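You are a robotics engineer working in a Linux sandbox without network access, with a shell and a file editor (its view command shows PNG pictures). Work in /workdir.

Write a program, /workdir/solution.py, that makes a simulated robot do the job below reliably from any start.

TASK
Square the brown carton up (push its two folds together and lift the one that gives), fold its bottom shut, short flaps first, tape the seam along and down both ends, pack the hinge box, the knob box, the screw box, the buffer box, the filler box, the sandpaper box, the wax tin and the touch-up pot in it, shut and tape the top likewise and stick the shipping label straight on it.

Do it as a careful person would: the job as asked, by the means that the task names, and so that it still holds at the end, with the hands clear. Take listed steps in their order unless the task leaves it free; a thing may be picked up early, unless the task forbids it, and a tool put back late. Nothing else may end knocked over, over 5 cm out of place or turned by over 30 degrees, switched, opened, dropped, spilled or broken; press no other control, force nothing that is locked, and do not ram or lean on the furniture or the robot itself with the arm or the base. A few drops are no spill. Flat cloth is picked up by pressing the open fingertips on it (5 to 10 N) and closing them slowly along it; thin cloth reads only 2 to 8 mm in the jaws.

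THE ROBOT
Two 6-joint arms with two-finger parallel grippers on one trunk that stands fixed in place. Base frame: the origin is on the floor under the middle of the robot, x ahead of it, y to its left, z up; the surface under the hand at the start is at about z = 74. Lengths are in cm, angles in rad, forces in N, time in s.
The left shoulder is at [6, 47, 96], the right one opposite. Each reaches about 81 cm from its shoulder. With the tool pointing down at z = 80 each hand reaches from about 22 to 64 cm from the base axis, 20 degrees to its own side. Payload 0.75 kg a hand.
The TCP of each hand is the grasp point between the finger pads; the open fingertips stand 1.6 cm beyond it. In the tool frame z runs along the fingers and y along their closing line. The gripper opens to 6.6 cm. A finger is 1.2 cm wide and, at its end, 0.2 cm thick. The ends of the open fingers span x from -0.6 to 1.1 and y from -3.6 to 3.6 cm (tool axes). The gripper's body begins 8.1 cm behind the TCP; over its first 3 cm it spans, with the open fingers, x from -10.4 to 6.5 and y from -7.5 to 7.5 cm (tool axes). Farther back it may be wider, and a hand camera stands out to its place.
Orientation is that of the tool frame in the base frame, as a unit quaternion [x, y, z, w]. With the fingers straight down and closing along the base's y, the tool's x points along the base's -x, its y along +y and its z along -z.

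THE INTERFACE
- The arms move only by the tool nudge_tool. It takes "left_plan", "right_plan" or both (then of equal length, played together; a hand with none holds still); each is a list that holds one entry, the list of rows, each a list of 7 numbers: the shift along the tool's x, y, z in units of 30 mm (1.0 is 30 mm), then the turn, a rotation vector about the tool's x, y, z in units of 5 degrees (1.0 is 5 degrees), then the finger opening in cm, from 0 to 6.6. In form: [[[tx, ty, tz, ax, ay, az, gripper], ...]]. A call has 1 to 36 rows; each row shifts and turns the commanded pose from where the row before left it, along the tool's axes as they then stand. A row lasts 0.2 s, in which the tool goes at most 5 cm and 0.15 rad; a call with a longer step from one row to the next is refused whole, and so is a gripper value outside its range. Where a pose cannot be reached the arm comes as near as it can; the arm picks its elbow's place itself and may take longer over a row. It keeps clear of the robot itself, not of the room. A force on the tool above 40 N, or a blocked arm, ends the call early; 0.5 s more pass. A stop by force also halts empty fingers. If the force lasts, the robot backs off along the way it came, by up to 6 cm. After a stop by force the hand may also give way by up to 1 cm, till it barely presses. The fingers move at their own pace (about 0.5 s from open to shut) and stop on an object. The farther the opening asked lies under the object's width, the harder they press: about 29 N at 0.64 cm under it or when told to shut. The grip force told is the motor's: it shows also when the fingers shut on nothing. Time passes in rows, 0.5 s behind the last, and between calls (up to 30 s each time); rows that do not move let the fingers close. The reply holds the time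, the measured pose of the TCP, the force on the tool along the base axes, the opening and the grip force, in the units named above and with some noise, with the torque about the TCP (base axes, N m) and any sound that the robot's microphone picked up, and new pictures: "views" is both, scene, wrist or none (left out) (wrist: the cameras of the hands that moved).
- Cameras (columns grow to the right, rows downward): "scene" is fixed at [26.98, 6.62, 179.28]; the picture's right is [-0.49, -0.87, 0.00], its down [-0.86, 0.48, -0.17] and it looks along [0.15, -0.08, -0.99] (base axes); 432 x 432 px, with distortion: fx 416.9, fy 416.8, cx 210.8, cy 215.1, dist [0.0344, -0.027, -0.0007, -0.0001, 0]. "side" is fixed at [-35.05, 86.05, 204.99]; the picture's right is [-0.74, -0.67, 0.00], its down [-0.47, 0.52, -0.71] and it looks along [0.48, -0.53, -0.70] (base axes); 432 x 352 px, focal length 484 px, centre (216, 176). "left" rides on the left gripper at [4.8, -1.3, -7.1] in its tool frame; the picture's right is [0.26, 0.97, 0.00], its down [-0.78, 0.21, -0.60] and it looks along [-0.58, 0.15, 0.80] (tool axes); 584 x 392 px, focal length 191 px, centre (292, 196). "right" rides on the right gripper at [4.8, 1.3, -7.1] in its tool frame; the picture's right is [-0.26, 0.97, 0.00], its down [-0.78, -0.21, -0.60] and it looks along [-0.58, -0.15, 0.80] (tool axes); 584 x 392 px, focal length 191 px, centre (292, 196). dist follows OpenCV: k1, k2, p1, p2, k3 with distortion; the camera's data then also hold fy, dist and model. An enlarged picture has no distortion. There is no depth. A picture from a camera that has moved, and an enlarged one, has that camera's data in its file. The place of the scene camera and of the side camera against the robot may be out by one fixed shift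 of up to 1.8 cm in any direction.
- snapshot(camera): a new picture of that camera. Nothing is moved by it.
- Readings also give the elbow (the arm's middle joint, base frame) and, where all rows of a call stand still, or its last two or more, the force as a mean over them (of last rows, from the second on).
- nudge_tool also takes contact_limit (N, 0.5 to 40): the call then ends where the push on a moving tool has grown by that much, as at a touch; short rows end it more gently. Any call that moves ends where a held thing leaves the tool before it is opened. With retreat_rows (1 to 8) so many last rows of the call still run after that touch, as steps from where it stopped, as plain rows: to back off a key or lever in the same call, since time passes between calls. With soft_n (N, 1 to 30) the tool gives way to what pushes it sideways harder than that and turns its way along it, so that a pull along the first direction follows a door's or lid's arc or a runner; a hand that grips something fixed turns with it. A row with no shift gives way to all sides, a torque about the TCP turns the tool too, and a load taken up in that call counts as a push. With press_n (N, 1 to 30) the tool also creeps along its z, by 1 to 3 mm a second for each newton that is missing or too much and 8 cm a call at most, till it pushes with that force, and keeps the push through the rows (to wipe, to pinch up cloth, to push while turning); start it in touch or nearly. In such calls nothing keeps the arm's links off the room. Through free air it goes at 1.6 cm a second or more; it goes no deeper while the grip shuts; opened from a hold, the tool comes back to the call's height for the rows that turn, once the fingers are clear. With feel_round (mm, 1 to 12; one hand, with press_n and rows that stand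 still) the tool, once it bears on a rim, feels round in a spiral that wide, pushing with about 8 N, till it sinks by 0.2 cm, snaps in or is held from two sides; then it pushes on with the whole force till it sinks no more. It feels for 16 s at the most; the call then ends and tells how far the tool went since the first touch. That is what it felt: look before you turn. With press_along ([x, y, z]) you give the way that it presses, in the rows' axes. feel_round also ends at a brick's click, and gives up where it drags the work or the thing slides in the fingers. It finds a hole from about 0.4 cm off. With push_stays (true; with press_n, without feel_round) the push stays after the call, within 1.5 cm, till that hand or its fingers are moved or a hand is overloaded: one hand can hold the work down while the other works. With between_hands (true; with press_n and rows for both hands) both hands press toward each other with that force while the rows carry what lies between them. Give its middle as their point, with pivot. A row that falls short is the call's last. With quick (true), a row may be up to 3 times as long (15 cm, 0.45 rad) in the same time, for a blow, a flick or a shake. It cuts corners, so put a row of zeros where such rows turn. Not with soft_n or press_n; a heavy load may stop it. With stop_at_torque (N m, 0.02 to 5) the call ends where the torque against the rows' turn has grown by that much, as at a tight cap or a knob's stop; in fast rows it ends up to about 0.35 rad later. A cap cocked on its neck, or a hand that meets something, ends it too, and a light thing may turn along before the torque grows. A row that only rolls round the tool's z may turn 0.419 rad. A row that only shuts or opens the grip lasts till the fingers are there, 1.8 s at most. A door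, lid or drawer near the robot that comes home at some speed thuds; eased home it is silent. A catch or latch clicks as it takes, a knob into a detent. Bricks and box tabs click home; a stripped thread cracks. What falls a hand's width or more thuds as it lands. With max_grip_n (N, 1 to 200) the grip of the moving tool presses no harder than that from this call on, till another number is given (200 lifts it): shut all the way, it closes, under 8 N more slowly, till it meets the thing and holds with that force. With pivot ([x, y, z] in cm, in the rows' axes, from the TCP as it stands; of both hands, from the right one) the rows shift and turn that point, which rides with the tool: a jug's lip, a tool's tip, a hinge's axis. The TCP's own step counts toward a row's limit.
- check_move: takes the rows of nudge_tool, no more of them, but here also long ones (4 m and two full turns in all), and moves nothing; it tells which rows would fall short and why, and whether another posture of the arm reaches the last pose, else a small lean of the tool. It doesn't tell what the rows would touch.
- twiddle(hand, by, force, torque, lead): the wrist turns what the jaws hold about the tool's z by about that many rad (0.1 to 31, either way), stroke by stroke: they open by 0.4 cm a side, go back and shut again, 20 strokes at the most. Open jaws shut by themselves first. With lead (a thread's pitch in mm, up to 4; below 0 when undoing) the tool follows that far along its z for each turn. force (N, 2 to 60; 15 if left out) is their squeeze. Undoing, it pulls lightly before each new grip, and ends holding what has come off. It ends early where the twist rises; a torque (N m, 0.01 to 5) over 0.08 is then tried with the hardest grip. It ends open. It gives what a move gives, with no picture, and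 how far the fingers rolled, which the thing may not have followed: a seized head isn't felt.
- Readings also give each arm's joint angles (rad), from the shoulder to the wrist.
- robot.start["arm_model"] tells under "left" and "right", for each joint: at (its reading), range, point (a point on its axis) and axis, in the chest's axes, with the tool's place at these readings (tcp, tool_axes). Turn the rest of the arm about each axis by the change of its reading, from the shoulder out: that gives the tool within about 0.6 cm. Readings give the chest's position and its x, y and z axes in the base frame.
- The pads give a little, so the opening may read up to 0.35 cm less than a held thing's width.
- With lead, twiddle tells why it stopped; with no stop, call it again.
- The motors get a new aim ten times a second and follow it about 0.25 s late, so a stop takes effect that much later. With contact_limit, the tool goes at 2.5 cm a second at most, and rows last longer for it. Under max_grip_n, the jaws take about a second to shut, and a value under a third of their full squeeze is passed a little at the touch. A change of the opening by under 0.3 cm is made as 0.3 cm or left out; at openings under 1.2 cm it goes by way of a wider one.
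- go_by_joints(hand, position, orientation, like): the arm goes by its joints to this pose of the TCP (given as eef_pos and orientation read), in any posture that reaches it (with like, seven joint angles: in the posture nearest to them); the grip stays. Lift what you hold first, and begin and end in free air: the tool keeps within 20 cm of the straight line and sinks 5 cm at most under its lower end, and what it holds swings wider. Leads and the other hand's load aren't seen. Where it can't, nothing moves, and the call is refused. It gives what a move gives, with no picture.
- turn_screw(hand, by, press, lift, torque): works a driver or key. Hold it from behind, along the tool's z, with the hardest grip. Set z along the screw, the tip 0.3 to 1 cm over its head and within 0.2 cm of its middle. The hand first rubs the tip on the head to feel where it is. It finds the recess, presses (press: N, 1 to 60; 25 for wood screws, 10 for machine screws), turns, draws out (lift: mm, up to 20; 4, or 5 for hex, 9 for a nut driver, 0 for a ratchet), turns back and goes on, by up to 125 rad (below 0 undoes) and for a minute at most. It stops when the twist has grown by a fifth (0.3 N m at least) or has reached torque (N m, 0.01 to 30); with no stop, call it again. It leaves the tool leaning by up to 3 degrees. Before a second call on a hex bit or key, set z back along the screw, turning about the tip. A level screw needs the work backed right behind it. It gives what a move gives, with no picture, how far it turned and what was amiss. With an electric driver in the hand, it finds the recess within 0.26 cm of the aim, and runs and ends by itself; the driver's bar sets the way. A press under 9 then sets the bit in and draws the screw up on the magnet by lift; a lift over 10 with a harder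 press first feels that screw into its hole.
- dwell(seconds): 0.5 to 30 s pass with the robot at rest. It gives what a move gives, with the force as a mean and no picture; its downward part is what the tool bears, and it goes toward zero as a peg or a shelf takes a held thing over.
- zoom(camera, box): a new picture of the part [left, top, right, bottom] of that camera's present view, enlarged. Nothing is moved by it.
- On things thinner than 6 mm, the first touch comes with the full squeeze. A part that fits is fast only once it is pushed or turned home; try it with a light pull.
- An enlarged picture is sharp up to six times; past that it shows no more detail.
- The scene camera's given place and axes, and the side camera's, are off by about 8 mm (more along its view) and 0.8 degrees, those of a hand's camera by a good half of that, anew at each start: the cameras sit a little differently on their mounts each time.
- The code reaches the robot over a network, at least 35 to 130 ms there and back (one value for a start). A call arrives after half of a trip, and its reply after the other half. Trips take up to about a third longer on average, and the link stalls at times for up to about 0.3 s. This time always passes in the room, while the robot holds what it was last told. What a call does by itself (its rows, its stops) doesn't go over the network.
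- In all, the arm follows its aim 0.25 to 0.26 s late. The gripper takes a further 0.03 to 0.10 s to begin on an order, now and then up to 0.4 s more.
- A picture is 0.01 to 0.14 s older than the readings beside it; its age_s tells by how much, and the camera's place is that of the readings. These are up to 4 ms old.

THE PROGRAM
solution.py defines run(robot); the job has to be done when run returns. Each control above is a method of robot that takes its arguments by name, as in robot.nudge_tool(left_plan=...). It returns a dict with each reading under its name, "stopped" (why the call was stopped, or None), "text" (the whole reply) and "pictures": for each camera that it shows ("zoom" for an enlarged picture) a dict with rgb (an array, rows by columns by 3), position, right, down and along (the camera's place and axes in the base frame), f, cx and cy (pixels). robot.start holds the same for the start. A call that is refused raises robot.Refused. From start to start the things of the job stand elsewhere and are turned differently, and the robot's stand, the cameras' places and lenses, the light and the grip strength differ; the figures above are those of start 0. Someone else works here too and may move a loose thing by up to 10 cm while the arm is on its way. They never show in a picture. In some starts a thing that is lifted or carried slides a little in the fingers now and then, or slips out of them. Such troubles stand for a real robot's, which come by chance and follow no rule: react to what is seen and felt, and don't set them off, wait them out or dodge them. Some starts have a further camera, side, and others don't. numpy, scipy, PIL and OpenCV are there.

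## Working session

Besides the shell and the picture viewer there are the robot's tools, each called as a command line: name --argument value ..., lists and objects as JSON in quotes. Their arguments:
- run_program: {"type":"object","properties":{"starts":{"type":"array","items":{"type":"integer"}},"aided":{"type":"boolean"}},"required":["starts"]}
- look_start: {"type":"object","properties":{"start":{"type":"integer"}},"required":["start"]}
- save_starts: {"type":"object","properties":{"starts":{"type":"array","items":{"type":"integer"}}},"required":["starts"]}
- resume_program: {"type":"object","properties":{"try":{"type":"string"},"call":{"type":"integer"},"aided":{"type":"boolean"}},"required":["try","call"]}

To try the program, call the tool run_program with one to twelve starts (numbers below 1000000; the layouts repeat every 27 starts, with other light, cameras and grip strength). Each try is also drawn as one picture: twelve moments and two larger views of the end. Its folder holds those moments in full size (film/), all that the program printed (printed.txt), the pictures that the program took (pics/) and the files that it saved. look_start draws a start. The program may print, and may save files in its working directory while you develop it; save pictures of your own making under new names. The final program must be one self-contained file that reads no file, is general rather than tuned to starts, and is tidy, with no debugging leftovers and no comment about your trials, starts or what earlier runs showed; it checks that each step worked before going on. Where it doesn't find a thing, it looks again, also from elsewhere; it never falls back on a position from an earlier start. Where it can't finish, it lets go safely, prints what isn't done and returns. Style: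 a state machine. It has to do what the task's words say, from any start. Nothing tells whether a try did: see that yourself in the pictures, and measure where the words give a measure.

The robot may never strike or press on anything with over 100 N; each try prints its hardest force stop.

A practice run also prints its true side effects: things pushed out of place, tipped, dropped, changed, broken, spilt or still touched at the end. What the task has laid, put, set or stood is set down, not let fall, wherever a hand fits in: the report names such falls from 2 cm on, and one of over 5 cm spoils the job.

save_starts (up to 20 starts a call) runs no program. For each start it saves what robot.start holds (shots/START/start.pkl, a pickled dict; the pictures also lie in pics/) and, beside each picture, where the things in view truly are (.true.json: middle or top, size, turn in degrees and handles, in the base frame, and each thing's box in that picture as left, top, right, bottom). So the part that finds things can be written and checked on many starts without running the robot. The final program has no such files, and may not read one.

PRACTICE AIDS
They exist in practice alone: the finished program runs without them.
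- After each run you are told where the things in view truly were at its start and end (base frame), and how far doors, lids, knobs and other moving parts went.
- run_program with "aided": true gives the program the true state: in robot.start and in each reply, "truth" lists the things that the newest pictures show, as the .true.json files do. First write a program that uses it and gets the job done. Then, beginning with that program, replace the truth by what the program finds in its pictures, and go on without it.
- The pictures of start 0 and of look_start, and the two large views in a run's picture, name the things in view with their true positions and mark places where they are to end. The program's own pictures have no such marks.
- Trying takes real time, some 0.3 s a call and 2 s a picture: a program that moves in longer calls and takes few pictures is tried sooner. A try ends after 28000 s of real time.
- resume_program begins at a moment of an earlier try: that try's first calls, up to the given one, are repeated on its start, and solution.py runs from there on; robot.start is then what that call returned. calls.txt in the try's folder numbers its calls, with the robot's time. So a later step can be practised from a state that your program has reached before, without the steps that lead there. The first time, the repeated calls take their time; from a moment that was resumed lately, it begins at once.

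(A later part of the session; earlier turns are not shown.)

```bash
cd /workdir; cat src/e_job.py
```

```text
# ---------------------------------------------------------------- hands and eyes

FOUND = 0.35


class Worker:
    """Knows what stands where, looks again when needed, and moves the arms clear of it all."""

    def __init__(self, robot):
        self.robot, self.motion = robot, Motion(robot)
        self.arms = self.motion.arms
        self.blank, self.gun, self.label, self.items = Blank(), Gun(), Label(), make_items()
        self.on_bench = [self.blank, self.gun, self.label, *self.items.values()]
        self.fixed, self.packed = [STAND, MAST], {}
        self.carton = self.clutter = None

    def obstacles(self, *without):
        things = [thing for thing in (*self.on_bench, self.carton) if thing is not None and thing not in without]
        blocks = self.fixed + [block for thing in things for block in thing.blocks()]
        if self.carton not in without:
            blocks += [Block.around(name, self.carton.foot @ pose, self.items[name].shapes[0] * vec(0.6, 0.4, 0.7))
                       for name, pose in self.packed.items()]
        return blocks

    def go(self, **options):
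        stopped = self.motion.move(**options)
        if stopped:
            raise Trouble(stopped)

    def push(self, speed=1.0, **options):
        self.go(speed=speed, free=False, **options)

    def jaws(self, **openings):
        if self.motion.jaws(rows=4, **openings):
            self.motion.jaws(rows=3, **openings)

    def travel(self, hand, pose, grip=None, posture=0):
        """Goes to the pose by a free way."""
        arm, other = self.arms[hand], self.arms[LEFT if hand == RIGHT else RIGHT]
        arm.grip = arm.grip if grip is None else grip
        path = route(arm, postures(hand, pose)[0][posture], self.obstacles() + arm_blocks(other) + [BENCH_TOP])
        stopped = self.motion.trace({hand: path}, free=arm.load is None)
        if stopped:
            raise (NoWay if "out of reach" in stopped else Trouble)(stopped)

    def park(self, *hands):
        for hand in hands:
            if self.arms[hand].goal.gap(PARKED[hand])[0] > 1:
                self.travel(hand, PARKED[hand], OPEN)

    def draw_back(self, hand):
        """Takes the hand out of a tight place by the freest short way."""
        arm, obstacles = self.arms[hand], self.obstacles() + [BENCH_TOP]

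        def room(pose):
            q = inverse(hand, pose, arm.q)
            return clearance(arm_points(hand, q, arm.grip, arm.load), obstacles) + min(slack(q), 0)

        for _ in range(3):
            here = arm.pose
            if room(here) < 2.5:
                ways = [here.ahead(-back) + up * EZ for back, up in ((0, 6), (3, 4), (5, 1))]
                self.motion.move(**{hand: max(ways, key=lambda pose: room(pose) + room(here.toward(pose, 0.5)))}, speed=1.5, free=False)

    def see(self, *hands):
        """New views of these hands' cameras; follows up loose things that have left their places."""
        views = [View(self.arms[hand], self.robot.snapshot(camera=hand)["pictures"][hand]) for hand in hands]
        for thing in self.on_bench:
            middle = thing.pose @ (thing.mark + patch(-1, 1, -1, 1))
            if any((view.colour_at(middle) == BENCH).mean() > 0.7 for view in views):
                self.search(thing, views, thing.pose.p)
        return views

    def look_at(self, hand, target, eyes):
        other = self.arms[LEFT if hand == RIGHT else RIGHT]
        merit, pose = vantage(self.arms[hand], target, eyes, self.obstacles() + arm_blocks(other) + [BENCH_TOP])
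        if merit < 0:
            return []
        try:
            self.travel(hand, pose, OPEN)
        except NoWay:
            return []
        return self.see(hand)

    def search(self, thing, views, near=None):
        others = [other for other in self.on_bench if other.pose and other not in (thing, self.blank) and thing is not self.blank]
        pose, match = find_thing(views, thing, others, near)
        if match > FOUND:
            thing.pose = pose
        return match > FOUND

    def follow(self, thing, views):
        """Measures the thing anew in these views; tells whether they show it near its place."""
        pose, match = refit(views, thing)
        if match > FOUND + 0.1 and pose.gap(thing.pose)[0] < 2.5:
            thing.pose = pose
            return True
        return self.search(thing, views, thing.pose.p)

    def locate(self, thing, views=()):
        """Finds the thing: in these views, else from above its last place, else all over the bench."""
        views = list(views)
        if views and self.follow(thing, views):
            return
        free = [hand for hand in SIDE if self.arms[hand].load is None]
        target = thing.pose @ thing.mark
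        for hand in sorted(free, key=lambda hand: np.linalg.norm(shoulder(hand) - target)):
            views += self.look_at(hand, target, eyes_above(hand, target, 32))
            self.park(hand)
            if self.follow(thing, views):
                return
        for hand, x, y in product(free, (35, 55), (35, 10, -15)):
            target = vec(x, -y * SIDE[hand], TABLE)
            views += self.look_at(hand, target, eyes_above(hand, target, 34))
            if y == -15:
                self.park(hand)
        if not self.search(thing, views):
            raise Trouble(f"the {thing.name} is nowhere to be seen")

    def view_carton(self, hands, leans):
        target = self.carton.points().mean(axis=0)
        views = []
        for hand, lean in product(hands, leans):
            home = heading(shoulder(hand) - target)
            views += self.look_at(hand, target, [target + rz(home + aside) @ ry(lean) @ EZ * distance
                                                 for aside in (-25, 0, 25) for distance in (34, 38)])
        return views

    def measure_carton(self, *guesses, hands=tuple(SIDE), loose=(12, 12, 12, 12)):
        """Looks at the carton, which should be about like one of the guesses."""
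        self.carton = guesses[0]
        views = self.view_carton(hands, (28, 52))
        found, match = fit_carton(views, guesses, loose)
        if match < 0.68:
            views += self.view_carton(hands, (40, 65))
            found, match = fit_carton(views, [near for guess in guesses for near in guess.around()], loose)
        if match < 0.58:
            raise Trouble("the carton does not look as it should")
        self.carton = found
        return views

    def holds(self, hand, least, most):
        return least < self.arms[hand].opening < most


class Taping:
    """Leads the gun's roller over the carton. Tape leaves the roll audibly, a length of 2 cm at a time,
    and only where the roller presses on the seam."""

    def __init__(self, worker, hanging):
        self.worker, self.top, self.hanging, self.heard = worker, worker.carton.top, hanging, worker.motion.heard
        self.heard.clear()
        self.aside, self.depth, self.trim, self.point = 0.0, 0.0, 0.4 * EZ, None

    def tool(self, point, lean):
        return gun_at(self.top, point + self.aside * EX + self.trim, lean) @ self.hanging

    def lead(self, *way, speed=0.8):
        """Moves the roller through steps of y, z and lean."""
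        self.worker.push(right=[self.tool(vec(0, y, z), lean) for y, z, lean in way], speed=speed, spin=5)

    def press(self, stretch, cm, depth):
        """Presses the roller on so far along the stretch; tells whether a length came off the roll."""
        before, part = self.heard["rip"], min(1, cm / np.linalg.norm(stretch.last - stretch.first))
        self.point = stretch.first + (stretch.last - stretch.first) * part - stretch.normal * depth
        self.lead((*self.point[1:], np.interp(part, np.linspace(0, 1, len(stretch.leans)), stretch.leans)))
        miss = self.point + self.aside * EX - self.top.inv() @ self.worker.arms[RIGHT].pose @ self.hanging.inv() @ ROLLER
        self.trim = np.clip(self.trim + 0.6 * miss * (stretch.normal == 0), -1.3, 1.3)
        return self.heard["rip"] > before

    def seek(self, stretch, cm):
        """Feels for the seam here and to both sides till the tape sticks."""
        middle = self.aside
        for aside, further in ((0, 0), (1.2, 0), (-1.2, 0), (0, 1.5), (2.2, 0.7), (-2.2, 0.7)):
            self.aside = middle + aside
            for depth in (-0.6, 0, 0.5, 1, 1.6):
                if self.press(stretch, cm + further, depth):
                    self.depth = max(depth + 0.5, 0.7)
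                    return True
            self.press(stretch, cm + further, -0.8)
        self.aside = middle
        return False

    def lay(self, stretch, halfway=None):
        """Rolls along the stretch centimetre by centimetre and goes back where a length is overdue."""
        length, wanted = np.linalg.norm(stretch.last - stretch.first), self.heard["rip"] + stretch.lengths
        cm = stuck = 0
        sticks = self.seek(stretch, 0)
        while sticks and self.heard["rip"] < wanted and stuck < length - 0.5:
            cm += 1
            if halfway and cm > length / 2:
                halfway = halfway()
            if self.press(stretch, cm, self.depth):
                stuck = cm
            elif cm - stuck > 3 or cm > length:
                self.press(stretch, cm, -0.6)
                sticks = self.seek(stretch, min(stuck + 2.5, length - 0.3))
                cm = stuck = stuck + 2
        if self.heard["rip"] < wanted - 1:
            raise Trouble("the tape does not stick")

    def tear_off(self):
        self.press(FAR_END, 3.3, self.depth)
        for lean in (45, 38, 30, 22):
            self.lead((*self.point[1:], lean))
            if self.heard["snap"]:
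                return
        raise Trouble("the tape does not tear off")


# ---------------------------------------------------------------- the job

class Job(Worker):
    """The state machine: each state is a method that does one step, checks it and names the next state."""

    def __init__(self, robot):
        super().__init__(robot)
        self.work = self.packing = self.gun_home = self.taken = self.label_swing = None
        self.filled, self.moved, self.lost = set(), set(), []
        self.undone = ["squaring the carton", "shutting the bottom", "taping the bottom", "turning the carton over",
                       "packing", "shutting the top", "taping the top", "labelling"]

    def tick(self, step):
        step = step.format("top" if self.carton.stance == UPRIGHT else "bottom")
        if step in self.undone:
            self.undone.remove(step)

    def survey(self):
        """Calibrates the arms by their cameras and finds everything on the bench."""
        views = []
        for rise, aside in ((0, 0), (4, 10), (8, -10)):
            for poses in SURVEY:
                goals = {hand: postures(hand, Pose(pose.p + rise * EZ, rz(aside * SIDE[hand]) @ pose.R))[0][0]
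                         for hand, pose in zip(SIDE, poses)}
                self.motion.swing(**goals, views="wrist")
                views += [View(arm, self.motion.reply["pictures"][hand]) for hand, arm in self.arms.items()]
            calibration = Calibration(views)
            missing = [thing.name for thing in self.on_bench if not self.search(thing, views)]
            if calibration.agreeing > 300 and not missing:
                calibration.lower(np.median([seeming_rise(views, item) for item in self.items.values()]))
                missing = [thing.name for thing in self.on_bench if not self.follow(thing, views)]
                if not missing:
                    break
        else:
            raise Trouble("the cameras do not show " + (", ".join(missing) or "enough"))
        self.clutter = Clutter(views, self.on_bench)
        self.fixed.append(self.clutter)
        self.choose_workplace()
        return "clear"

    def choose_workplace(self):
        """The carton is taped and packed where both arms reach best, as far as the bench's edge allows."""
        edge = 35 - self.clutter.margin(np.array([(35, -6, TABLE)]))[0]
        ahead = np.clip(edge - 23.5, 0, 3)
        self.work, self.packing = on_table(35.3 + ahead, -9, 55), on_table(33 + ahead, -5, 8)
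        self.gun_home = self.gun.pose

    def clear(self):
        """Sets aside the goods that are in the way and slides the flat carton to where there is room to square it."""
        busy = needed_room(self.work, self.packing)
        goods = [item for item in self.items.values() if clearance(busy, item.blocks()) > 0.9]
        plan = plan_squaring(self.blank.pose, 0, self.obstacles(self.blank, *self.items.values()), goods, True)[1]
        self.make_room(plan.room())
        if plan.blank.gap(self.blank.pose)[0] < 1.5:
            return "open_up"
        hand, (first, last) = plan_sliding(self.blank.pose, plan.blank, self.obstacles(self.blank))
        self.park(LEFT if hand == RIGHT else RIGHT)
        self.travel(hand, first + 7 * EZ, 5)
        self.push(**{hand: [first + 2.5 * EZ, first, last, last + 3 * EZ]})
        self.blank.pose = plan.blank
        self.go(**{hand: last + 16 * EZ})
        self.locate(self.blank, self.see(hand))
        return "clear"

    def make_room(self, *more):
        busy = np.vstack([needed_room(self.work, self.packing), *more])
        for _ in range(10):
            blocking = [item for item in self.items.values() if item in self.on_bench and clearance(busy, item.blocks()) < 0.9]
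            if not blocking:
                return
            self.set_aside(blocking, *more)

    def set_aside(self, items, *busy):
        """Moves the one of these items that is best to take to a free place."""
        busy = np.vstack([needed_room(self.work, self.packing), *busy, self.gun_home @ patch(-22, 12, -12, 9),
                          self.label.pose @ patch(-20, 0, -7, 7)])
        if self.blank in self.on_bench:
            busy = np.vstack([busy, self.blank.pose @ patch(-16, 16, FOLD_C - 8, FOLD_A + 4)])
        plans = [(plan_setting_aside(item, busy, self.clutter, self.obstacles(item)), item) for item in items]
        (_, pick, place), item = max(plans, key=lambda plan: plan[0][0])
        if pick is None:
            self.drag(items)
        elif self.pick(item, *pick):
            self.put_down(item, pick.hand, place @ item_grip(item, pick.pitch), place)
            return item

    def drag(self, items):
        """Draws one of these items, which no hand can take where they stand, into the open."""
        plans = [(*plan_dragging(item, self.obstacles(item)), item) for item in items]
        merit, hand, way, item = max(plans, key=lambda plan: plan[0])
        if merit < 0:
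            raise Trouble(f"the {item.name} is out of reach")
        planned = item.pose
        self.park(LEFT if hand == RIGHT else RIGHT)
        self.travel(hand, way[0], 2)
        self.motion.settle(hand)
        self.locate(item, self.see(hand))
        if item.pose.gap(planned)[0] < 1.5 and self.arms[hand].goal.gap(way[0])[0] < 1:
            above, first, last = (pose + (item.pose.p - planned.p) for pose in way)
< truncated lines 312-510 >
...ton.top
        first = dict(zip((RIGHT, LEFT), np.clip(self.carton.flaps[2:], -15, 40)))
        for hand in SIDE:
            self.travel(hand, long_pusher(top, hand, first[hand], 3, shift=(0, -9 * SIDE[hand], 5)), 6.4)
        self.go(**{hand: long_pusher(top, hand, first[hand], 1.5) for hand in SIDE})
        self.push(**{hand: [long_pusher(top, hand, angle) for angle in np.linspace(first[hand], 95, 8)] for hand in SIDE}, speed=1.2)
        self.robot.dwell(seconds=10)
        self.push(**{hand: [*(long_pusher(top, hand, angle) for angle in (75, 60, 45)),
                            long_pusher(top, hand, 40, 1, shift=(0, -7 * SIDE[hand], 5))] for hand in SIDE}, speed=2)
        self.measure_carton(self.carton.folded(88, 88, 50, 50), loose=(0, 0, 12, 12))
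        return self.next_fold()

    def fetch_gun(self):
        """Takes the tape gun by its handle, lightly at first, so that it swings till it hangs against the hand."""
        arm, planned = self.arms[RIGHT], self.gun.pose
        grip = plan_gun_grip(planned, self.gun_home, self.obstacles(self.gun))
        self.travel(RIGHT, planned @ grip + 13 * EZ, 5)
        self.locate(self.gun, self.see(RIGHT))
        if max(self.gun.pose.gap(planned)[0] - 2, self.gun.pose.gap(planned)[1] - 8) > 0:
            return "fetch_gun"
        grasp = self.gun.pose @ grip
        self.travel(RIGHT, grasp + 6 * EZ, 5)
        self.motion.settle(RIGHT)
        self.go(right=grasp, speed=1.2)
        self.motion.jaws(rows=7, right=0, max_grip_n=14)
        if not self.holds(RIGHT, 1.6, 3):
            raise Trouble("the fingers missed the tape gun")
        self.on_bench.remove(self.gun)
        self.taken = self.gun, RIGHT, self.gun_home @ grip
        arm.load = GUN_HANGING.inv() @ GUN
        self.push(right=[grasp + self.gun.pose.R @ vec(-4, 0, up) for up in (12, 18)], speed=1.2)
        self.motion.jaws(rows=4, right=0, max_grip_n=200)
        return "tape"

    def measure_gun(self):
        """Shows the gun to the left camera; returns the tool's pose in the gun's frame."""
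        top, arm = self.carton.top, self.arms[RIGHT]
        self.travel(RIGHT, gun_at(top, vec(0, -9, 9), 5) @ GUN_HANGING)
        self.motion.settle(RIGHT)
        target = arm.pose @ GUN_HANGING.inv() @ ((ROLL + ROLLER) / 2)
        views = []
        for x in (-8, 1):
            views += self.look_at(LEFT, target, [target + top.R @ vec(x, y, z) for y in (25, 28) for z in (2, 8)])
        hanging, match = fit_hanging_gun(views, self.gun, arm.pose, GUN_HANGING)
        if match < 0.55 or hanging.gap(GUN_HANGING)[1] > 15:
            raise Trouble("the tape gun does not hang right")
        return hanging

    def tape(self):
        """Rolls the tape up one end wall, along the seam and down the other, and tears it off on the blade."""
        top, left = self.carton.top, self.arms[LEFT]
        gun = Taping(self, self.measure_gun())
        self.travel(LEFT, seam_holder(top, 10), OPEN)
        self.push(left=seam_holder(top, -1.8))
        self.travel(RIGHT, gun.tool(vec(0, -16.5, 0), -20))
        gun.lead((-15.3, -4.2, -20), speed=1.5)
        gun.lay(NEAR_END)
        gun.lead((-14.8, -0.5, -18), (-14.5, 3.3, -10), (-11.4, 3.3, -10), speed=1.4)

        def make_way():
            self.go(left=[left.goal + 5 * EZ, left.goal + top.R @ vec(3.5, 2, 7), long_pusher(top, LEFT, 90, 3, 3)])
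            self.push(left=long_pusher(top, LEFT, 90, -2.8, 3))

        gun.lay(SEAM, make_way)
        gun.lead((11.5, 2.8, 22), (14.8, 2.5, 45), (15, -0.7, 58), speed=1.4)
        gun.lay(FAR_END)
        gun.tear_off()
        self.carton = self.carton.folded(90, 90, 90, 90)
        self.tick("taping the {}")
        gun.lead((16, -4, 25), (16, 4, 20), speed=1.5)
        self.push(left=[left.goal + 5 * EZ, left.goal + vec(-3, 16, 14)], right=[gun.tool(vec(0, 8, 6), 10)], speed=3)
        return "return_gun"

    def return_gun(self):
        """Lays the gun back; it turns level again as it comes down."""
        self.park(LEFT)
        grasp = self.taken[2]
        self.travel(RIGHT, grasp + 17 * EZ)
        self.push(right=[grasp + 11.5 * EZ, grasp])
        self.arms[RIGHT].load = self.taken = None
        self.jaws(right=5)
        self.gun.pose = self.gun_home
        self.on_bench.append(self.gun)
        self.push(right=grasp + 13 * EZ, speed=2.5)
        self.locate(self.gun, self.see(RIGHT))
        return "check_seam"

    def check_seam(self):
        self.measure_carton(self.carton.folded(90, 90, 88, 88), self.carton.folded(90, 90, 50, 50), loose=(0, 0, 12, 12))
        if min(self.carton.flaps[2:]) < 62:
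            raise Trouble("the seam is open")
        self.carton = self.carton.folded(90, 90, 90, 90)
        return "turn_over" if self.carton.stance == BOTTOM_UP else "take_label"

    def turn_over(self):
        """Squeezes the carton between both hands, turns it upright and sets it down for packing."""
        self.make_room()
        left, right = self.arms.values()
        bottom, goal, middle, out = self.carton.top @ Pose(R=ry(180)), self.packing, Pose((0, 0, 6.5)), -0.9

        def carry(*steps, **options):
            nonlocal out
            way = [squeezers(pose, out, *style) for pose, *style in steps]
            self.push(**{hand: [poses[hand] for poses in way] for hand in SIDE}, **options)
            strain = np.linalg.norm(left.tip - right.tip) - np.linalg.norm(left.goal.ahead(TIP).p - right.goal.ahead(TIP).p)
            out += np.clip((self.squeeze() - 18) / 60 + (strain - 2.1) / 4, -0.4, 0.4)

        for hand, pose in squeezers(bottom, 4, 1).items():
            self.travel(hand, pose + 8 * EZ, 5)
        self.go(**squeezers(bottom, 1.8, 1))
        self.motion.settle(LEFT, RIGHT)
        for _ in range(2):
            carry((bottom, 1), speed=0.8)
        lifted = bottom @ middle + 1.8 * EZ
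        swung = Pose((*goal.p[:2], lifted.p[2]), goal.R @ ry(180))
        high = Pose((*goal.p[:2], TABLE + 20), swung.R)
        carry((lifted @ middle.inv(), 1))
        for parts in np.linspace(0.1, 1, 10).reshape(2, -1):
            carry(*[(lifted.toward(swung, part) @ middle.inv(), 1 - part) for part in parts], speed=1.5, spin=5)
        carry((high @ middle.inv(),), speed=1.5)
        self.carton = Carton(UPRIGHT, *goal.p[:2], heading(goal.R[:, 0]))
        for angles in np.arange(10, 181, 10).reshape(2, -1):
            carry(*[(high @ Pose(R=ry(angle)) @ middle.inv(),) for angle in angles], speed=3)
        carry((goal + 6.5 * EZ,), speed=1.5)
        for parts in np.linspace(1 / 6, 1, 6).reshape(2, -1):
            carry(*[(goal + (6.5 - 4.5 * part) * EZ, 0, part) for part in parts], speed=1.5, spin=4)
        sag = (left.pose.p - left.goal.p + right.pose.p - right.goal.p) / 2
        carry((goal + (0.3 * EZ - sag), 0, 1), speed=0.8)
        self.push(**squeezers(goal, 1.8, 0, 1), speed=0.8)
        self.go(**squeezers(goal + 12 * EZ, 7, 0, 1))
        self.measure_carton(self.carton)
        self.tick("turning the carton over")
        return "pack"

    def squeeze(self):
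        left, right = self.arms.values()
        return (left.force - right.force) @ unit(left.tip - right.tip) / 2

    def free_places(self, item):
        """The slots left for the item, each with its place in the carton; the last flat item goes on the hinge box."""
        for slot in SLOTS[item.name]:
            if slot == ON_TOP and len(self.packed) == len(self.items) - 1 and slot not in self.filled:
                x, y, _ = np.clip(self.packed["hinge box"].p, (2, -1.5, 0), (4.2, 1.5, 0))
                yield slot, (x - 0.5, y, FLOOR + self.items["hinge box"].height)
            elif slot != ON_TOP and slot not in self.filled:
                yield slot, (slot[0], slot[1] * (11.1 - item.length / 2), FLOOR)

    def pack(self):
        """Packs the next item that can be taken well: the flat ones go under the short flaps, the tall ones between."""
        waiting = [self.items[name] for name in SLOTS if name not in self.packed]
        if not waiting:
            self.tick("packing")
            self.measure_carton(self.carton)
            return "fold_short"
        plans = []
        for item in waiting:
            obstacles, places = self.obstacles(item), list(self.free_places(item))
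            picks = places and pick_options(item, obstacles)
            plans += [(*plan_packing(item, picks, self.carton.foot, place, obstacles), item, slot, place) for slot, place in places]
            if any(plan[0] > 2.5 for plan in plans):
                break
        merit, pick, style, item, slot, place = max(plans, key=lambda plan: plan[0])
        fresh = {plan[3] for plan in plans} - self.moved
        if merit < 0.5 and fresh or pick is None:
            self.moved.add(self.set_aside(fresh or waiting))
        elif self.pick(item, *pick):
            self.stow(item, pick, place, style)
            self.filled.add(slot)
        return "pack"

    def stow(self, item, pick, place, style):
        hand, foot = pick.hand, self.carton.foot
        over, inside, release = way_into(foot, hand, place, in_slot(foot, item, place, *style) @ item_grip(item, pick.pitch))
        self.travel(hand, over)
        self.push(**{hand: inside}, speed=2)
        self.motion.settle(hand)
        self.push(**{hand: release + 0.3 * EZ}, speed=1.2)
        self.let_go(item, hand, 1.2)
        item.pose = foot @ Pose(place, rz(90))
        self.packed[item.name] = foot.inv() @ item.pose
        self.push(**{hand: [inside, over]}, speed=2)
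        self.check_stowed(item, hand)

    def check_stowed(self, item, hand):
        pose, match = refit(self.see(hand), item)
        if match > FOUND:
            self.packed[item.name] = self.carton.foot.inv() @ pose

    def take_label(self):
        """Pinches the label's free end and lifts it off the feeder."""
        self.park(LEFT)
        target = self.label.pose @ self.label.mark
        self.locate(self.label, self.look_at(RIGHT, target, eyes_above(RIGHT, target, 20)))
        feeder = self.label.blocks()[:1]
        swing, pitch = plan_label(self.label.pose, self.carton.top, self.obstacles(self.label, self.carton) + feeder,
                                  self.carton.blocks())[1]
        sheet = self.label.pose + FEEDER_HIGH * EZ
        pinch, back = label_tool(sheet, swing, pitch), sheet.R @ rz(swing) @ -EX
        self.travel(RIGHT, pinch + 3.5 * back + 6 * EZ, 2.5, 1)
        self.go(right=pinch + 3.5 * back, speed=2)
        self.motion.settle(RIGHT)
        self.go(right=pinch, speed=1)
        self.jaws(right=0)
        self.push(right=pinch + 1.5 * EZ, speed=0.6)
        self.push(right=[pinch + back + 5 * EZ, pinch + 4 * back + 12 * EZ], speed=1.2)
        self.on_bench.remove(self.label)
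        self.fixed += feeder
        self.label_swing = swing
        return "lay_label"

    def lay_label(self):
        """Lowers the label's drooping far end onto the top, lays the rest after it and draws the fingers off."""
        sheet = label_place(self.carton.top)

        def tool(*step):
            return label_tool(sheet, self.label_swing, *step)

        self.push(right=tool(15, 12, 1.2), speed=2)
        self.motion.settle(RIGHT)
        self.see(RIGHT)
        self.push(right=[tool(*step) for step in LABEL_WAY[:2]], speed=1.2)
        self.push(right=[tool(*step) for step in LABEL_WAY[2:]], speed=0.6, spin=3)
        self.arms[RIGHT].grip = 1.4
        self.motion.move(right=[tool(25, 1.1)] * 3, free=False)
        self.push(right=tool(*LABEL_OFF[0]), speed=0.5)
        self.push(right=[tool(*step) for step in LABEL_OFF[1:]], speed=1.5)
        return "press_label"

    def press_label(self):
        """Presses the label down from end to end and looks that it lies straight."""
        top = self.carton.top
        sheet = self.find_laid_label()
        self.park(LEFT)
        dabs = [sheet @ tip_at((x, 0, 0), axes(-EZ, sheet.R.T @ top.R @ -EX)) for x in (4, 0, -4)]
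        self.travel(RIGHT, dabs[0] + 5 * EZ, 2.6)
        for dab in dabs:
            self.go(right=dab + 1.5 * EZ, speed=2)
            self.push(right=[dab + -1.1 * EZ] * 3, speed=0.8)
            self.push(right=dab + 1.5 * EZ)
        self.go(right=dabs[-1] + 8 * EZ)
        if abs(wrap(heading((top.inv() @ self.find_laid_label()).R[:, 1]), 90)) > 10:
            raise Trouble("the label lies askew")
        self.tick("labelling")
        return "finish"

    def find_laid_label(self):
        laid, target = Label(), self.carton.top @ vec(3, 0, 0)
        laid.pose = label_place(self.carton.top) + -FEEDER_HIGH * EZ
        pose, match = refit(self.look_at(LEFT, target, eyes_above(LEFT, target, 26)), laid)
        if match < FOUND:
            self.on_bench.append(self.label)
            self.label_swing = None
            raise Trouble("the label is not on the carton")
        return pose + FEEDER_HIGH * EZ

    def finish(self):
        self.park(RIGHT, LEFT)
        return "done"

    def unhand(self):
        """Lays back what a hand still holds and takes both hands clear."""
        thing, holder, grasp = self.taken or (None, None, None)
        if thing and not self.holds(holder, 1.2, OPEN):
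            self.arms[holder].load = self.taken = holder = None
            self.on_bench.append(thing)
            self.lost.append(thing)
        free = [hand for hand in SIDE if hand != holder]
        self.jaws(**{hand: np.clip(round(self.arms[hand].opening + 1.2, 1), 3, OPEN) for hand in free}, max_grip_n=200)
        for hand in SIDE:
            self.draw_back(hand)
        self.park(*free)
        if holder and thing is self.gun:
            self.return_gun()
        elif holder:
            self.put_down(thing, holder, grasp, thing.pose)
        self.park(*SIDE)

    def recover(self):
        """After trouble: frees the hands and finds out anew where things are."""
        if self.clutter is None:
            return "survey"
        self.unhand()
        while self.lost:
            self.locate(self.lost[0])
            self.lost.pop(0)
        if self.carton is not None:
            return "assess"
        self.locate(self.blank)
        return "clear"

    def give_up(self):
        """Lets go safely."""
        if self.clutter is not None:
            self.unhand()
        return "done"


MOST_VISITS = {"survey": 2, "clear": 12, "pack": 40, "assess": 16, "recover": 14, "fold_short": 8, "give_up": 3}


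def run(robot):
    job, state, visits = Job(robot), "survey", Counter()
    while state != "done":
        visits[state] += 1
        if visits[state] > MOST_VISITS.get(state, 6):
            state = "done" if state == "give_up" else "give_up"
            continue
        try:
            state = getattr(job, state)()
        except (Trouble, robot.Refused) as trouble:
            print(f"{state}: {trouble}")
            state = state if state == "give_up" else "recover"
    print("Not done: " + ", ".join(job.undone) if job.undone else "The carton is packed, sealed and labelled.")
```

```bash
cd /workdir; sed -n 308,515p src/e_job.py
```

```text
        self.motion.settle(hand)
        self.locate(item, self.see(hand))
        if item.pose.gap(planned)[0] < 1.5 and self.arms[hand].goal.gap(way[0])[0] < 1:
            above, first, last = (pose + (item.pose.p - planned.p) for pose in way)
            self.push(**{hand: [first + 2 * EZ, first, last, last + 2 * EZ]}, speed=0.8)
            item.pose += last.p - first.p
            self.go(**{hand: above + (last.p - first.p)}, speed=2)
            self.locate(item, self.see(hand))

    def pick(self, item, hand, pitch, yaw, lean):
        """Takes the item up; tells False if it is not where the plan had it."""
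        arm, grip, planned = self.arms[hand], item_grip(item, pitch, yaw, lean), item.pose
        self.park(LEFT if hand == RIGHT else RIGHT)
        self.travel(hand, item.pose @ grip + HOVER * EZ, wide_for(item, 2.2 + abs(wrap(yaw, 90)) / 20 * (not item.round)))
        self.motion.settle(hand)
        self.locate(item, self.see(hand))
        if item.round:
            item.pose = Pose(item.pose.p, planned.R)
        cm, degrees = item.pose.gap(planned)
        if cm > 1.5 or degrees > 10 or arm.goal.gap(planned @ grip + HOVER * EZ)[0] > 1:
            return False
        grasp = item.pose @ grip
        self.go(**{hand: [grasp + 4.5 * EZ, grasp]}, speed=1.3)
        self.motion.settle(hand, tries=1)
        self.jaws(**{hand: 0})
        if not self.holds(hand, item.width - 0.9, max(item.width, item.length if item.length < 6 else 0) + 0.6):
            raise Trouble(f"the fingers missed the {item.name}")
        self.on_bench.remove(item)
        self.taken = item, hand, grasp
        arm.load = item_grip(item, pitch).inv() @ item.shapes[0]
        self.push(**{hand: grasp + HOVER * EZ}, speed=1.5)
        return True

    def let_go(self, item, hand, spare):
        if not self.holds(hand, item.width - 1.2, OPEN):
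            raise Trouble(f"the {item.name} slipped out")
        self.arms[hand].load = self.taken = None
        self.jaws(**{hand: wide_for(item, spare)})

    def put_down(self, item, hand, release, place):
        self.travel(hand, release + HOVER * EZ)
        self.motion.settle(hand)
        self.push(**{hand: release + 0.1 * EZ}, speed=1.2)
        self.let_go(item, hand, 2.2)
        item.pose = place
        self.on_bench.append(item)
        self.push(**{hand: release + HOVER * EZ}, speed=2)
        self.locate(item, self.see(hand))

    def meet_folds(self, plan):
        self.travel(RIGHT, plan.lead_way()[0], plan.gap)
        self.travel(LEFT, plan.stop_way()[0], 0)
        self.motion.settle(LEFT, RIGHT)

    def open_up(self):
        """Pushes the flat carton's two folds together and lifts the right one, which gives."""
        planned = self.blank.pose
        plan = plan_squaring(planned, 0, self.obstacles(self.blank))[1]
        self.meet_folds(plan)
        self.locate(self.blank, self.see(LEFT, RIGHT))
        if max(self.blank.pose.gap(planned)[0] - 1.5, self.blank.pose.gap(planned)[1] - 4) > 0:
            return "clear"
        plan.blank = self.blank.pose
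        beside = {LEFT: plan.stop_way()[1], RIGHT: plan.lead_way()[1]}
        self.push(**{hand: pose + 2 * EZ for hand, pose in beside.items()}, speed=1.5)
        self.push(**{hand: pose + -0.6 * EZ for hand, pose in beside.items()}, speed=0.5)
        bench = {hand: arm.tip[2] for hand, arm in self.arms.items()}
        for lower, higher in ((0, 0), (0, 0.12), (0.1, -0.1), (-0.1, 0.05), (0.15, 0.2)):
            if self.gives(plan, {LEFT: bench[LEFT] + plan.CREASES[LEFT] - lower, RIGHT: bench[RIGHT] + plan.CREASES[RIGHT] + higher}):
                self.on_bench.remove(self.blank)
                return self.bend(plan, 30)
        self.push(**{hand: pose + 7 * EZ for hand, pose in beside.items()}, speed=2)
        raise Trouble("the flat carton does not give")

    def gives(self, plan, heights):
        """Squeezes the folds with the fingertips at these heights and lifts; lets go again unless the folds come closer."""
        left, right = self.arms.values()
        plan.heights = {hand: height - TABLE for hand, height in heights.items()}
        for out in (1.3, 0.9, 0.6, 0.3, 0):
            self.push(left=plan.stop(0, out), right=plan.lead(0, out))
            for hand, arm in self.arms.items():
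                plan.heights[hand] += 0.7 * (heights[hand] - arm.tip[2]) * (out < 1)
        self.push(left=plan.stop(0), right=plan.lead(0), speed=0.5)
        flat, angles = np.linalg.norm(left.tip - right.tip), np.r_[1:9, 9:31:3]
        if flat > FOLD_A - FOLD_C - 1.2 and self.squeeze() > 8:
            self.push(left=list(map(plan.stop, angles)), right=list(map(plan.lead, angles)), speed=1.5)
            if np.linalg.norm(left.tip - right.tip) < flat - 0.8:
                return True
            self.push(left=list(map(plan.stop, angles[::-2])), right=list(map(plan.lead, angles[::-2])), speed=2)
        self.push(left=plan.stop(0, 1.6), right=plan.lead(0, 1.6))
        return False

    def square(self):
        """Takes the raised fold of the gaping carton in the open right fingers."""
        angle = 90 - self.carton.shear
        plan = plan_squaring(self.carton.foot @ Pose((0, 2 * WIDE * cosd(angle), 0)), angle, self.obstacles(self.carton))[1]
        self.meet_folds(plan)
        self.push(left=plan.stop_way()[1], right=plan.lead_way()[1], speed=1.5)
        return self.bend(plan, angle)

    def bend(self, plan, angle):
        """Leads the fold so far past square that the carton stays square."""
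        angles = np.linspace(angle, plan.STOPPED, 18)
        self.carton = plan.carton(85, plan.LAST)
        self.push(left=list(map(plan.stop, angles)), right=list(map(plan.lead, angles)), speed=1.5)
        self.push(left=[self.arms[LEFT].goal + plan.blank.R @ way for way in (vec(0, 1, 2), vec(0, 4, 9))], speed=2)
        self.park(LEFT)
        self.push(right=list(map(plan.lead, np.linspace(plan.STOPPED, plan.LAST, 14))), speed=1.5)
        self.robot.dwell(seconds=6)
        self.push(right=[*map(plan.lead, np.linspace(plan.LAST, 86, 12)), plan.lead(86).ahead(-7)], speed=1.5)
        return "assess"

    def likely_cartons(self):
        """How the carton may lie or stand, given what is done."""
        last = self.carton
        if "taping the bottom" in self.undone and last.stance == LYING:
            return [last.sheared(shear) for shear in (last.shear, 10, 45, 80)]
        if "turning the carton over" in self.undone and "taping the bottom" not in self.undone:
            return [last, Carton(BOTTOM_UP, *last.values[:3], 0, 90, 90, 90, 90), Carton(UPRIGHT, *last.values[:3])]
        standing = [last, *(last.folded(short, short, long, long) for short, long in ((0, 0), (88, 0), (88, 50), (88, 88)))]
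        if "shutting the bottom" in self.undone:
            return standing + [Carton(LYING, *last.values[:2], yaw) for yaw in (0, 45)]
        return standing

    def assess(self):
        """Looks how the carton lies or stands and picks the step that comes next."""
        self.measure_carton(*self.likely_cartons())
        carton, angle = self.carton, 90 - self.carton.shear
        if carton.stance == LYING:
            if angle > 68:
                self.tick("squaring the carton")
                return "stand"
            if angle > 22:
                return "square"
            self.blank.pose, self.carton = carton.foot @ Pose((0, 2 * WIDE * cosd(angle), 0)), None
            self.on_bench.append(self.blank)
            return "clear"
        if carton.stance == BOTTOM_UP and "taping the bottom" not in self.undone:
            return "turn_over"
        if carton.stance == UPRIGHT:
            self.tick("turning the carton over")
            if "packing" in self.undone:
                return "pack"
            if "taping the top" not in self.undone:
                return "take_label" if self.label_swing is None else "press_label"
        return self.next_fold()

    def next_fold(self):
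        flaps, (cm, degrees) = self.carton.flaps, self.carton.foot.gap(self.work @ Pose(R=rz(-1.5)))
        if max(flaps[2:]) < 25 and (min(flaps[:2]) < 45 or cm > 2.5 or degrees > 6):
            return "fold_short"
        if min(flaps[2:]) < 33:
            return "fold_long"
        self.tick("shutting the {}")
        return "fetch_gun"

    def stand(self):
        """Stands the carton bottom up."""
        self.make_room()
        self.park(RIGHT)
        plan = plan_standing(self.carton, self.work, self.obstacles(self.carton))[1]
        near, grasp = plan.approach()
        self.travel(LEFT, near, 4)
        self.motion.settle(LEFT)
        self.go(left=grasp, speed=1.5)
        self.jaws(left=0)
        self.carton = plan.goal
        carry = plan.carry()
        self.push(left=carry[0], speed=1.5)
        self.push(left=carry[1:], speed=2, spin=5)
        self.push(left=[plan.goal.top @ plan.held, plan.goal.top @ plan.pinch + -0.2 * EZ])
        self.jaws(left=3)
        self.push(left=self.arms[LEFT].goal.ahead(-6), speed=2)
        self.measure_carton(Carton(BOTTOM_UP, *plan.goal.values[:3], plan.carton.shear))
        return self.next_fold()

    def fold_short(self):
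        """Folds both short flaps far in and, holding by them, moves the carton to where it is taped."""
        carton = self.carton
        for hand in SIDE:
            self.travel(hand, short_pusher(carton, hand, -3, 15), 6.4)
        self.go(**{hand: short_pusher(carton, hand, -2.5, 6) for hand in SIDE})
        self.push(**{hand: [short_pusher(carton, hand, *step, squared=ramp(k, 0, 6) * (hand == RIGHT))
                            for k, step in enumerate(SHORT_ARC)] for hand in SIDE})
        for arm in self.arms.values():
            arm.grip = 4.5
        self.push(**{hand: short_pusher(carton, hand, 2.6, -4.3, 4.5, hand == RIGHT) for hand in SIDE})
        self.jaws(left=0, right=0)
        stance, first = carton.stance, carton.top
        self.carton = goal = Carton(stance, *self.work.p[:2], heading(self.work.R[:, 0]), 0, 85, 85, 0, 0)
        lift = 0.8 * EZ * (stance == BOTTOM_UP)
        tops = [first.toward(goal.top, part) + lift * (part < 1) for part in np.linspace(0.1, 1, 10)]
        self.push(**{hand: [top @ first.inv() @ arm.goal for top in tops] for hand, arm in self.arms.items()}, spin=3)
        self.robot.dwell(seconds=15 if stance == UPRIGHT else 4)
        self.jaws(left=5, right=5)
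        self.push(**{hand: [arm.goal + 4 * EZ, arm.goal + goal.top.R @ vec(0, -3 * SIDE[hand], 15)]
                     for hand, arm in self.arms.items()}, speed=2)
        self.measure_carton(goal, goal.folded(20, 85, 0, 0), goal.folded(85, 20, 0, 0))
        return self.next_fold()

    def fold_long(self):
        """Creases both long flaps over the short ones."""
        top = self.carton.top
        first = dict(zip((RIGHT, LEFT), np.clip(self.carton.flaps[2:], -15, 40)))
        for hand in SIDE:
            self.travel(hand, long_pusher(top, hand, first[hand], 3, shift=(0, -9 * SIDE[hand], 5)), 6.4)
        self.go(**{hand: long_pusher(top, hand, first[hand], 1.5) for hand in SIDE})
        self.push(**{hand: [long_pusher(top, hand, angle) for angle in np.linspace(first[hand], 95, 8)] for hand in SIDE}, speed=1.2)
```

```bash
cd /workdir; sed -n 1,290p src/d_plan.py
```

```text
# ---------------------------------------------------------------- rating ways

BENCH_TOP = Block("bench", Pose((70, 0, TABLE - 4)), (48, 100, 4))
STAND = Block("robot's stand", Pose((0, 0, 70)), (15.5, 70, 13.5))
MAST = Block("robot's mast", Pose((-24, 0, 110)), (9, 8, 50))
SLEEVE = 3.2 * np.vstack([np.eye(3), -np.eye(3)])
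PLENTY = 4.0


def clearance(points, obstacles):
    """The least distance of the points from the obstacles, PLENTY at most."""
    low, high, least = points.min(axis=0) - PLENTY, points.max(axis=0) + PLENTY, PLENTY
    for obstacle in obstacles:
        if (obstacle.low < high).all() and (obstacle.high > low).all():
            near = points[((points > obstacle.low - least) & (points < obstacle.high + least)).all(axis=1)]
            least = max(-1, min(least, obstacle.distance(near).min(initial=PLENTY)))
    return least


def arm_points(hand, q, opening, load=None):
    elbow, wrist, tool = chain(hand, q)
    forearm = (np.linspace(elbow, wrist, 9)[:, None] + SLEEVE).reshape(-1, 3)
    return np.vstack([tool @ hull(opening), forearm, *([] if load is None else [tool @ load])])


def arm_blocks(arm):
    elbow, wrist, tool = chain(arm.hand, arm.q)
    parts = [fingers(arm.grip), *BODY.values(), *([] if arm.load is None else [arm.load])]
    forearm = Block("other arm", Pose((elbow + wrist) / 2, axes(wrist - elbow, EZ + 0.1 * EX)), (3.5, 3.5, FOREARM / 2))
    return [forearm] + [Block.around("other arm", tool, part) for part in parts]


def ease(q):
    """Degrees left before the arm is at a limit, stretched, folded or straight in its wrist."""
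    return min(slack(q), abs(q[4]) - 12, 165 - q[2], q[2] - 36)


def soft(share):
    """A merit that is full at 1 and falls steeply under 0.3."""
    return min(share, 1) - 4 * max(0.3 - share, 0)


def rate(hand, poses, opening=0, obstacles=(), posture=0, enough=1.5):
    """The merit of a row of tool poses, 2 at best and under 0 if the arm or the room hardly allow them."""
    path = [postures(hand, poses[0])[0][posture]]
    for pose in poses[1:]:
        path.append(inverse(hand, pose, path[-1]))
    least = min(map(ease, path))
    if least < -3:
        return 5 * least / 8 - 6
    room = min(clearance(arm_points(hand, q, opening), obstacles) for q in path) if obstacles else PLENTY
    merits = soft(least / 8), soft(room / enough)
    return sum(merits) if min(merits) > 0 else min(merits) + min(max(merits), 0)


def best_of(options, merit):
    """The highest merit among the options, and that option."""
    return max(((merit(*option), option) for option in options), key=lambda pair: pair[0])


def joint_line(*stops):
    path = []
    for a, b in zip(stops, stops[1:]):
        path += list(np.linspace(a, b, int(np.max(np.abs(b - a) / vec(4, 4, 5, 7, 7, 8))) + 2)[1:])
    return path


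def raised(hand, q, height):
    """The posture with the wrist at least so high and the tool turned the same."""
    _, wrist, tool = chain(hand, q)
    out = wrist - shoulder(hand)
    up = max(out[2], height - shoulder(hand)[2])
    inward = min(1, np.sqrt(max(56 ** 2 - up ** 2, 0)) / np.hypot(*out[:2]))
    return np.clip(inverse(hand, tool + (np.r_[out[:2] * inward, up] - out), q), JOINT_LOW + 5, JOINT_HIGH - 5)


def route(arm, goal, obstacles):
    """A path of joint angles to the goal that keeps clear of the obstacles."""
    hand, start = arm.hand, arm.aim + arm.offsets

    def room(q):
        return clearance(arm_points(hand, q, arm.grip, arm.load), obstacles)

    def shortfall(path):
        ends = [forward(hand, q).p for q in (start, goal)]
        for q in path:
            away = [np.linalg.norm(forward(hand, q).p - end) for end in ends]
            yield min(2.2, *(have - 0.3 + cm / 6 for have, cm in zip(end_room, away))) - room(q)

    def detours():
        yield []
        for height in (104, 110, 116, 123, 130):
            up, down = raised(hand, start, height), raised(hand, goal, height)
            yield from ([up], [down], [up, down])
        dice = np.random.default_rng(0)
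        for _ in range(120):
            height = dice.uniform(105, 132)
            middle = start + (goal - start) * dice.uniform(0, 1, 6) + dice.normal(0, 1, 6) * vec(14, 10, 12, 12, 14, 0)
            yield [raised(hand, q, height) for q in (start, np.clip(middle, JOINT_LOW + 8, JOINT_HIGH - 15), goal)]

    end_room, least, best = (room(start), room(goal)), np.inf, None
    for stops in detours():
        path, worst = joint_line(start, *stops, goal), 0
        for lack in shortfall(path):
            worst = max(worst, lack)
            if worst >= least:
                break
        else:
            least, best = worst, path
            if worst == 0:
                break
    if least > 2:
        raise NoWay(f"the {hand} arm has no free way")
    return best


# ---------------------------------------------------------------- looking

def stance(x, y, z, head, pitch, roll=0):
    return tip_at((x, y, z), rz(head) @ ry(-pitch) @ DOWN @ rz(roll))


SURVEY = [(stance(31, 15, 103, -30, -5), stance(31, -15, 103, 30, -5)),
          (stance(34, 32, 106, 5, 0), stance(36, -42, 102, -10, 0)),
          (stance(47, 28, 106, -70, 35, -45), stance(48, -36, 104, 80, 35, 50)),
          (stance(55, 17, 99, -10, 18), stance(58, -26, 99, 10, 18)),
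          (stance(44, 13, 95, 25, 8), stance(44, -14, 95, -25, 8)),
          (stance(30, 14, 92, -15, 50), stance(30, -14, 92, 15, 50)),
          (stance(24, 20, 112, 25, 30, 40), stance(24, -20, 112, -25, 30, -40)),
          (stance(38, 11, 110, -75, 30), stance(38, -11, 110, 75, 30))]
PARKED = {hand: stance(28, -33 * side, 110, 50 * side, 0) for hand, side in SIDE.items()}
LENS, CLEAR_VIEW = vec(4.8, 0, -7.1), 9


def vantage(arm, target, eyes, obstacles):
    """The merit and pose of the best way to have the target in clear view from one of these places."""
    def pose(eye, roll):
        R = axes(target - eye, shoulder(arm.hand) - eye - 20 * EZ) @ rz(roll) @ ry(CLEAR_VIEW)
        return Pose(eye - R @ LENS, R)

    def merit(eye, roll):
        change = np.abs(postures(arm.hand, pose(eye, roll))[0][0] - arm.q).max()
        return rate(arm.hand, [pose(eye, roll)], OPEN, obstacles, enough=PLENTY) - change / 400

    value, option = best_of(product(eyes, range(-90, 91, 30)), merit)
    return value, pose(*option)


def eyes_above(hand, target, distance):
    home = heading(shoulder(hand) - target)
    return [target + rz(home + aside) @ ry(lean) @ EZ * distance for lean in (10, 30, 50) for aside in (-40, 0, 40)]


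# ---------------------------------------------------------------- squaring and standing up

class Squaring:
    """The left fingers stop fold A while the right ones lead fold C up and over, so far that the carton springs
    back to square; on the way it is pushed `shift` to the right. A flat carton (`start` 0) only gives if the tips
    of the shut fingers squeeze it right on its two crease lines; one that gapes is taken in the open fork."""

    STOPPED, LAST = 92, 142
    CREASES = {LEFT: 0.25, RIGHT: 0.9}

    def __init__(self, blank, start, shift, x=0.0):
        self.blank, self.start, self.shift, self.x = blank, start, shift, x
        self.stop_style, self.lead_style = (27, 27, 0), (22, 0)
        self.gap, self.squeeze = (4.0, 0.8) if start else (0, 3.3)
        self.heights = dict(self.CREASES)

    def frame(self, angle):
        return self.blank @ Pose((0, -self.shift * ramp(angle, np.clip(self.start, 30, 60), 85), 0))

    def carton(self, angle, reached=0):
        frame = self.frame(max(angle, reached))
        return Carton(LYING, *(frame @ vec(0, -2 * WIDE * cosd(angle), 0))[:2], heading(frame.R[:, 0]), 90 - angle)

    def press(self, angle):
        """How far each hand aims into the carton."""
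        return np.interp(angle, (12, 30, 50), (self.squeeze / 2, 0.8, 0.4))

    def stop(self, angle, out=None):
        least, most, pitch = self.stop_style
        R = ry(-pitch * ramp(angle, 20, 60)) @ rx(-np.clip(angle - 43, least, most)) @ DOWN
        _, y, z = (tip_at((0, 0, 0), R) @ hull(0)).T
        inside = (-y - z / np.tan(np.radians(max(angle, 20))))[z < 2 * WIDE * sind(max(angle, 20))].max()
        out = max(inside, 0.2) + (-self.press(angle) if out is None else out)
        height = np.interp(angle, (15, 40), (self.heights[LEFT], self.heights[LEFT] - 0.3))
        return self.frame(angle) @ tip_at((self.x, FOLD_A + out, height), R)

    def lead(self, angle, out=None, reached=0):
        tilt, pitch = self.lead_style
        along = vec(0, -cosd(angle), sind(angle))
        ridge = vec(self.x, HINGE_B, 0.3) + 17.1 * along
        if self.start:
            tilt = np.interp(angle, (40, 90, 150), (28 + tilt, 30, 10))
            inner = 1 / cosd(tilt) if angle + tilt < 90 else cosd(tilt) + sind(tilt) * cosd(angle) / sind(angle)
            R = ry(-pitch) @ rx(tilt) @ DOWN
            sunk = np.interp(angle, (45, 80, 110, 140), (0, 1, 1, 0.3))
            tip = ridge + vec(0, self.gap * inner, -sunk) - R[:, 1] * self.gap / 2
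        else:
            R = ry(-pitch * ramp(angle, 30, 90)) @ rx(np.interp(angle, (30, 90, 150), (tilt, 24, 18))) @ DOWN
            tip = ridge + vec(0, -0.2, np.interp(angle, (0, 6), (self.heights[RIGHT] - 0.3, 0)))
            tip += unit(vec(self.x, FOLD_A, 0.3) - ridge) * (self.press(angle) if out is None else -out)
            tip -= along * np.interp(angle, (8, 40, 85, 105, 135), (0, 0.4, 0.9, 0.9, 0.2))
        return self.frame(max(angle, reached)) @ tip_at(tip, R)

    def angles(self, last, step):
        return np.linspace(self.start, last, int((last - self.start) / step) + 2)

    def stop_way(self):
        beside = self.stop(self.start, 1.3) + -self.CREASES[LEFT] * EZ
        return [beside + 7 * EZ, beside, *map(self.stop, self.angles(self.STOPPED, 16))]

    def lead_way(self):
        beside = self.lead(self.start).ahead(-1.5) if self.start else self.lead(0, 1.3) + -self.CREASES[RIGHT] * EZ
        above = beside.ahead(-3) + 3 * EZ if self.start else beside + 7 * EZ
        return [above, beside, *map(self.lead, self.angles(self.LAST, 20))]

    def sweep(self):
        angles = self.angles(self.LAST + 3, 10)
        return np.vstack([self.carton(max(a, 3)).points() for a in angles] + [self.carton(60, self.LAST).points()])

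    def room(self):
        """The points near the bench that the carton and the hands pass through."""
        hands = [pose @ hull(0) for pose in self.stop_way()[1::2]] + [self.lead_way()[1] @ hull(self.gap)]
        points = np.vstack([self.sweep(), *hands])
        return points[points[:, 2] < TABLE + 9]

    def choose_styles(self, obstacles):
        def left(*style):
            self.stop_style = style
            return rate(LEFT, self.stop_way(), 0, obstacles, enough=1.2) + (style[0] + style[1]) / 200 - style[2] / 100

        def right(*style):
            self.lead_style = style
            return rate(RIGHT, self.lead_way(), self.gap, obstacles) + style[0] / 40 - style[1] / 100 - 0.5

        tilts = [(27, 40), (27, 27)] + [(14, 36), (14, 20), (4, 20)] * bool(self.start)
        a, self.stop_style = best_of([(*tilt, pitch) for tilt in tilts for pitch in (0, 15)], left)
        b, self.lead_style = best_of(product((22, 14, 9) if self.start else (27, 20), (0, 12, 24, 34)), right)
        return min(a, b) + (a + b) / 4


def plan_squaring(blank, start, obstacles, goods=(), slide=False):
    """The merit and the plan. The goods can be set aside and, with `slide`, the flat carton be slid to a better
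    place first; it should come to lie where both arms work well."""
    def place(pull, push, shift):
        plan = Squaring(blank @ Pose((-pull, push, 0)), start, shift)
        x, y, _ = plan.frame(plan.LAST).p
        room = plan.room()
        effort = (pull + push) / 15 + 0.5 * bool(pull + push) + shift / 60
        effort += 0.4 * sum(clearance(room, good.blocks()) < 0.9 for good in goods)
        return 1.5 * soft(clearance(room, obstacles) / 1.4) - abs(x - 40) / 25 - abs(y + 10) / 25 - effort, plan

    slides = product((0, 3, 6, 9), (0, 2.5, 4.5, 6.5)) if slide else [(0, 0)]
    places = [place(*way, shift) for way in slides for shift in range(0, 10 if start else 25, 3)]
    plans = [(merit - abs(x) / 20, Squaring(plan.blank, start, plan.shift, x))
             for merit, plan in sorted(places, key=lambda pair: -pair[0])[:8] for x in (0, -2.5, 2)]
    return max(((merit + plan.choose_styles(obstacles), plan) for merit, plan in plans), key=lambda pair: pair[0])


def plan_sliding(blank, goal, obstacles):
    """The hand and its way that drag the flat carton along under the open fingertips."""
    def way(hand, roll, pitch):
        R = ry(-pitch) @ DOWN @ rz(roll)
        return [pose @ tip_at((0, HINGE_B + 3.5, 0), R) for pose in (blank, blank.toward(goal, 1.25))]

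    options = product(SIDE, (0, -45, 45, -90, 90), (0, 15))
    option = best_of(options, lambda *o: rate(o[0], [way(*o)[0] + 7 * EZ, *way(*o)], 5, obstacles) - abs(o[1]) / 300 - o[2] / 30)[1]
    return option[0], way(*option)


def end_tool(hand, tilt):
    """The tool closing across the seam, tilted from straight down to point away from this hand's end."""
    return axes((0, SIDE[hand] * sind(tilt), -cosd(tilt)), (0, -SIDE[hand], 0))


class Standing:
    """The left hand pinches the upper long flap of the lying carton and stands the carton on its other flaps."""

    MIDDLE = Pose((0, 0, -HIGH))

    def __init__(self, carton, goal, swing, lift, early):
        self.carton, self.goal, self.lift, self.early = carton, goal, lift, early
        self.pinch = Pose((WIDE, 1, 7.4), end_tool(LEFT, swing))
        self.held = flap_pose(Pose(), 0, 1, -4) @ flap_pose(Pose(), 0, 1, 0).inv() @ self.pinch

    def approach(self):
```

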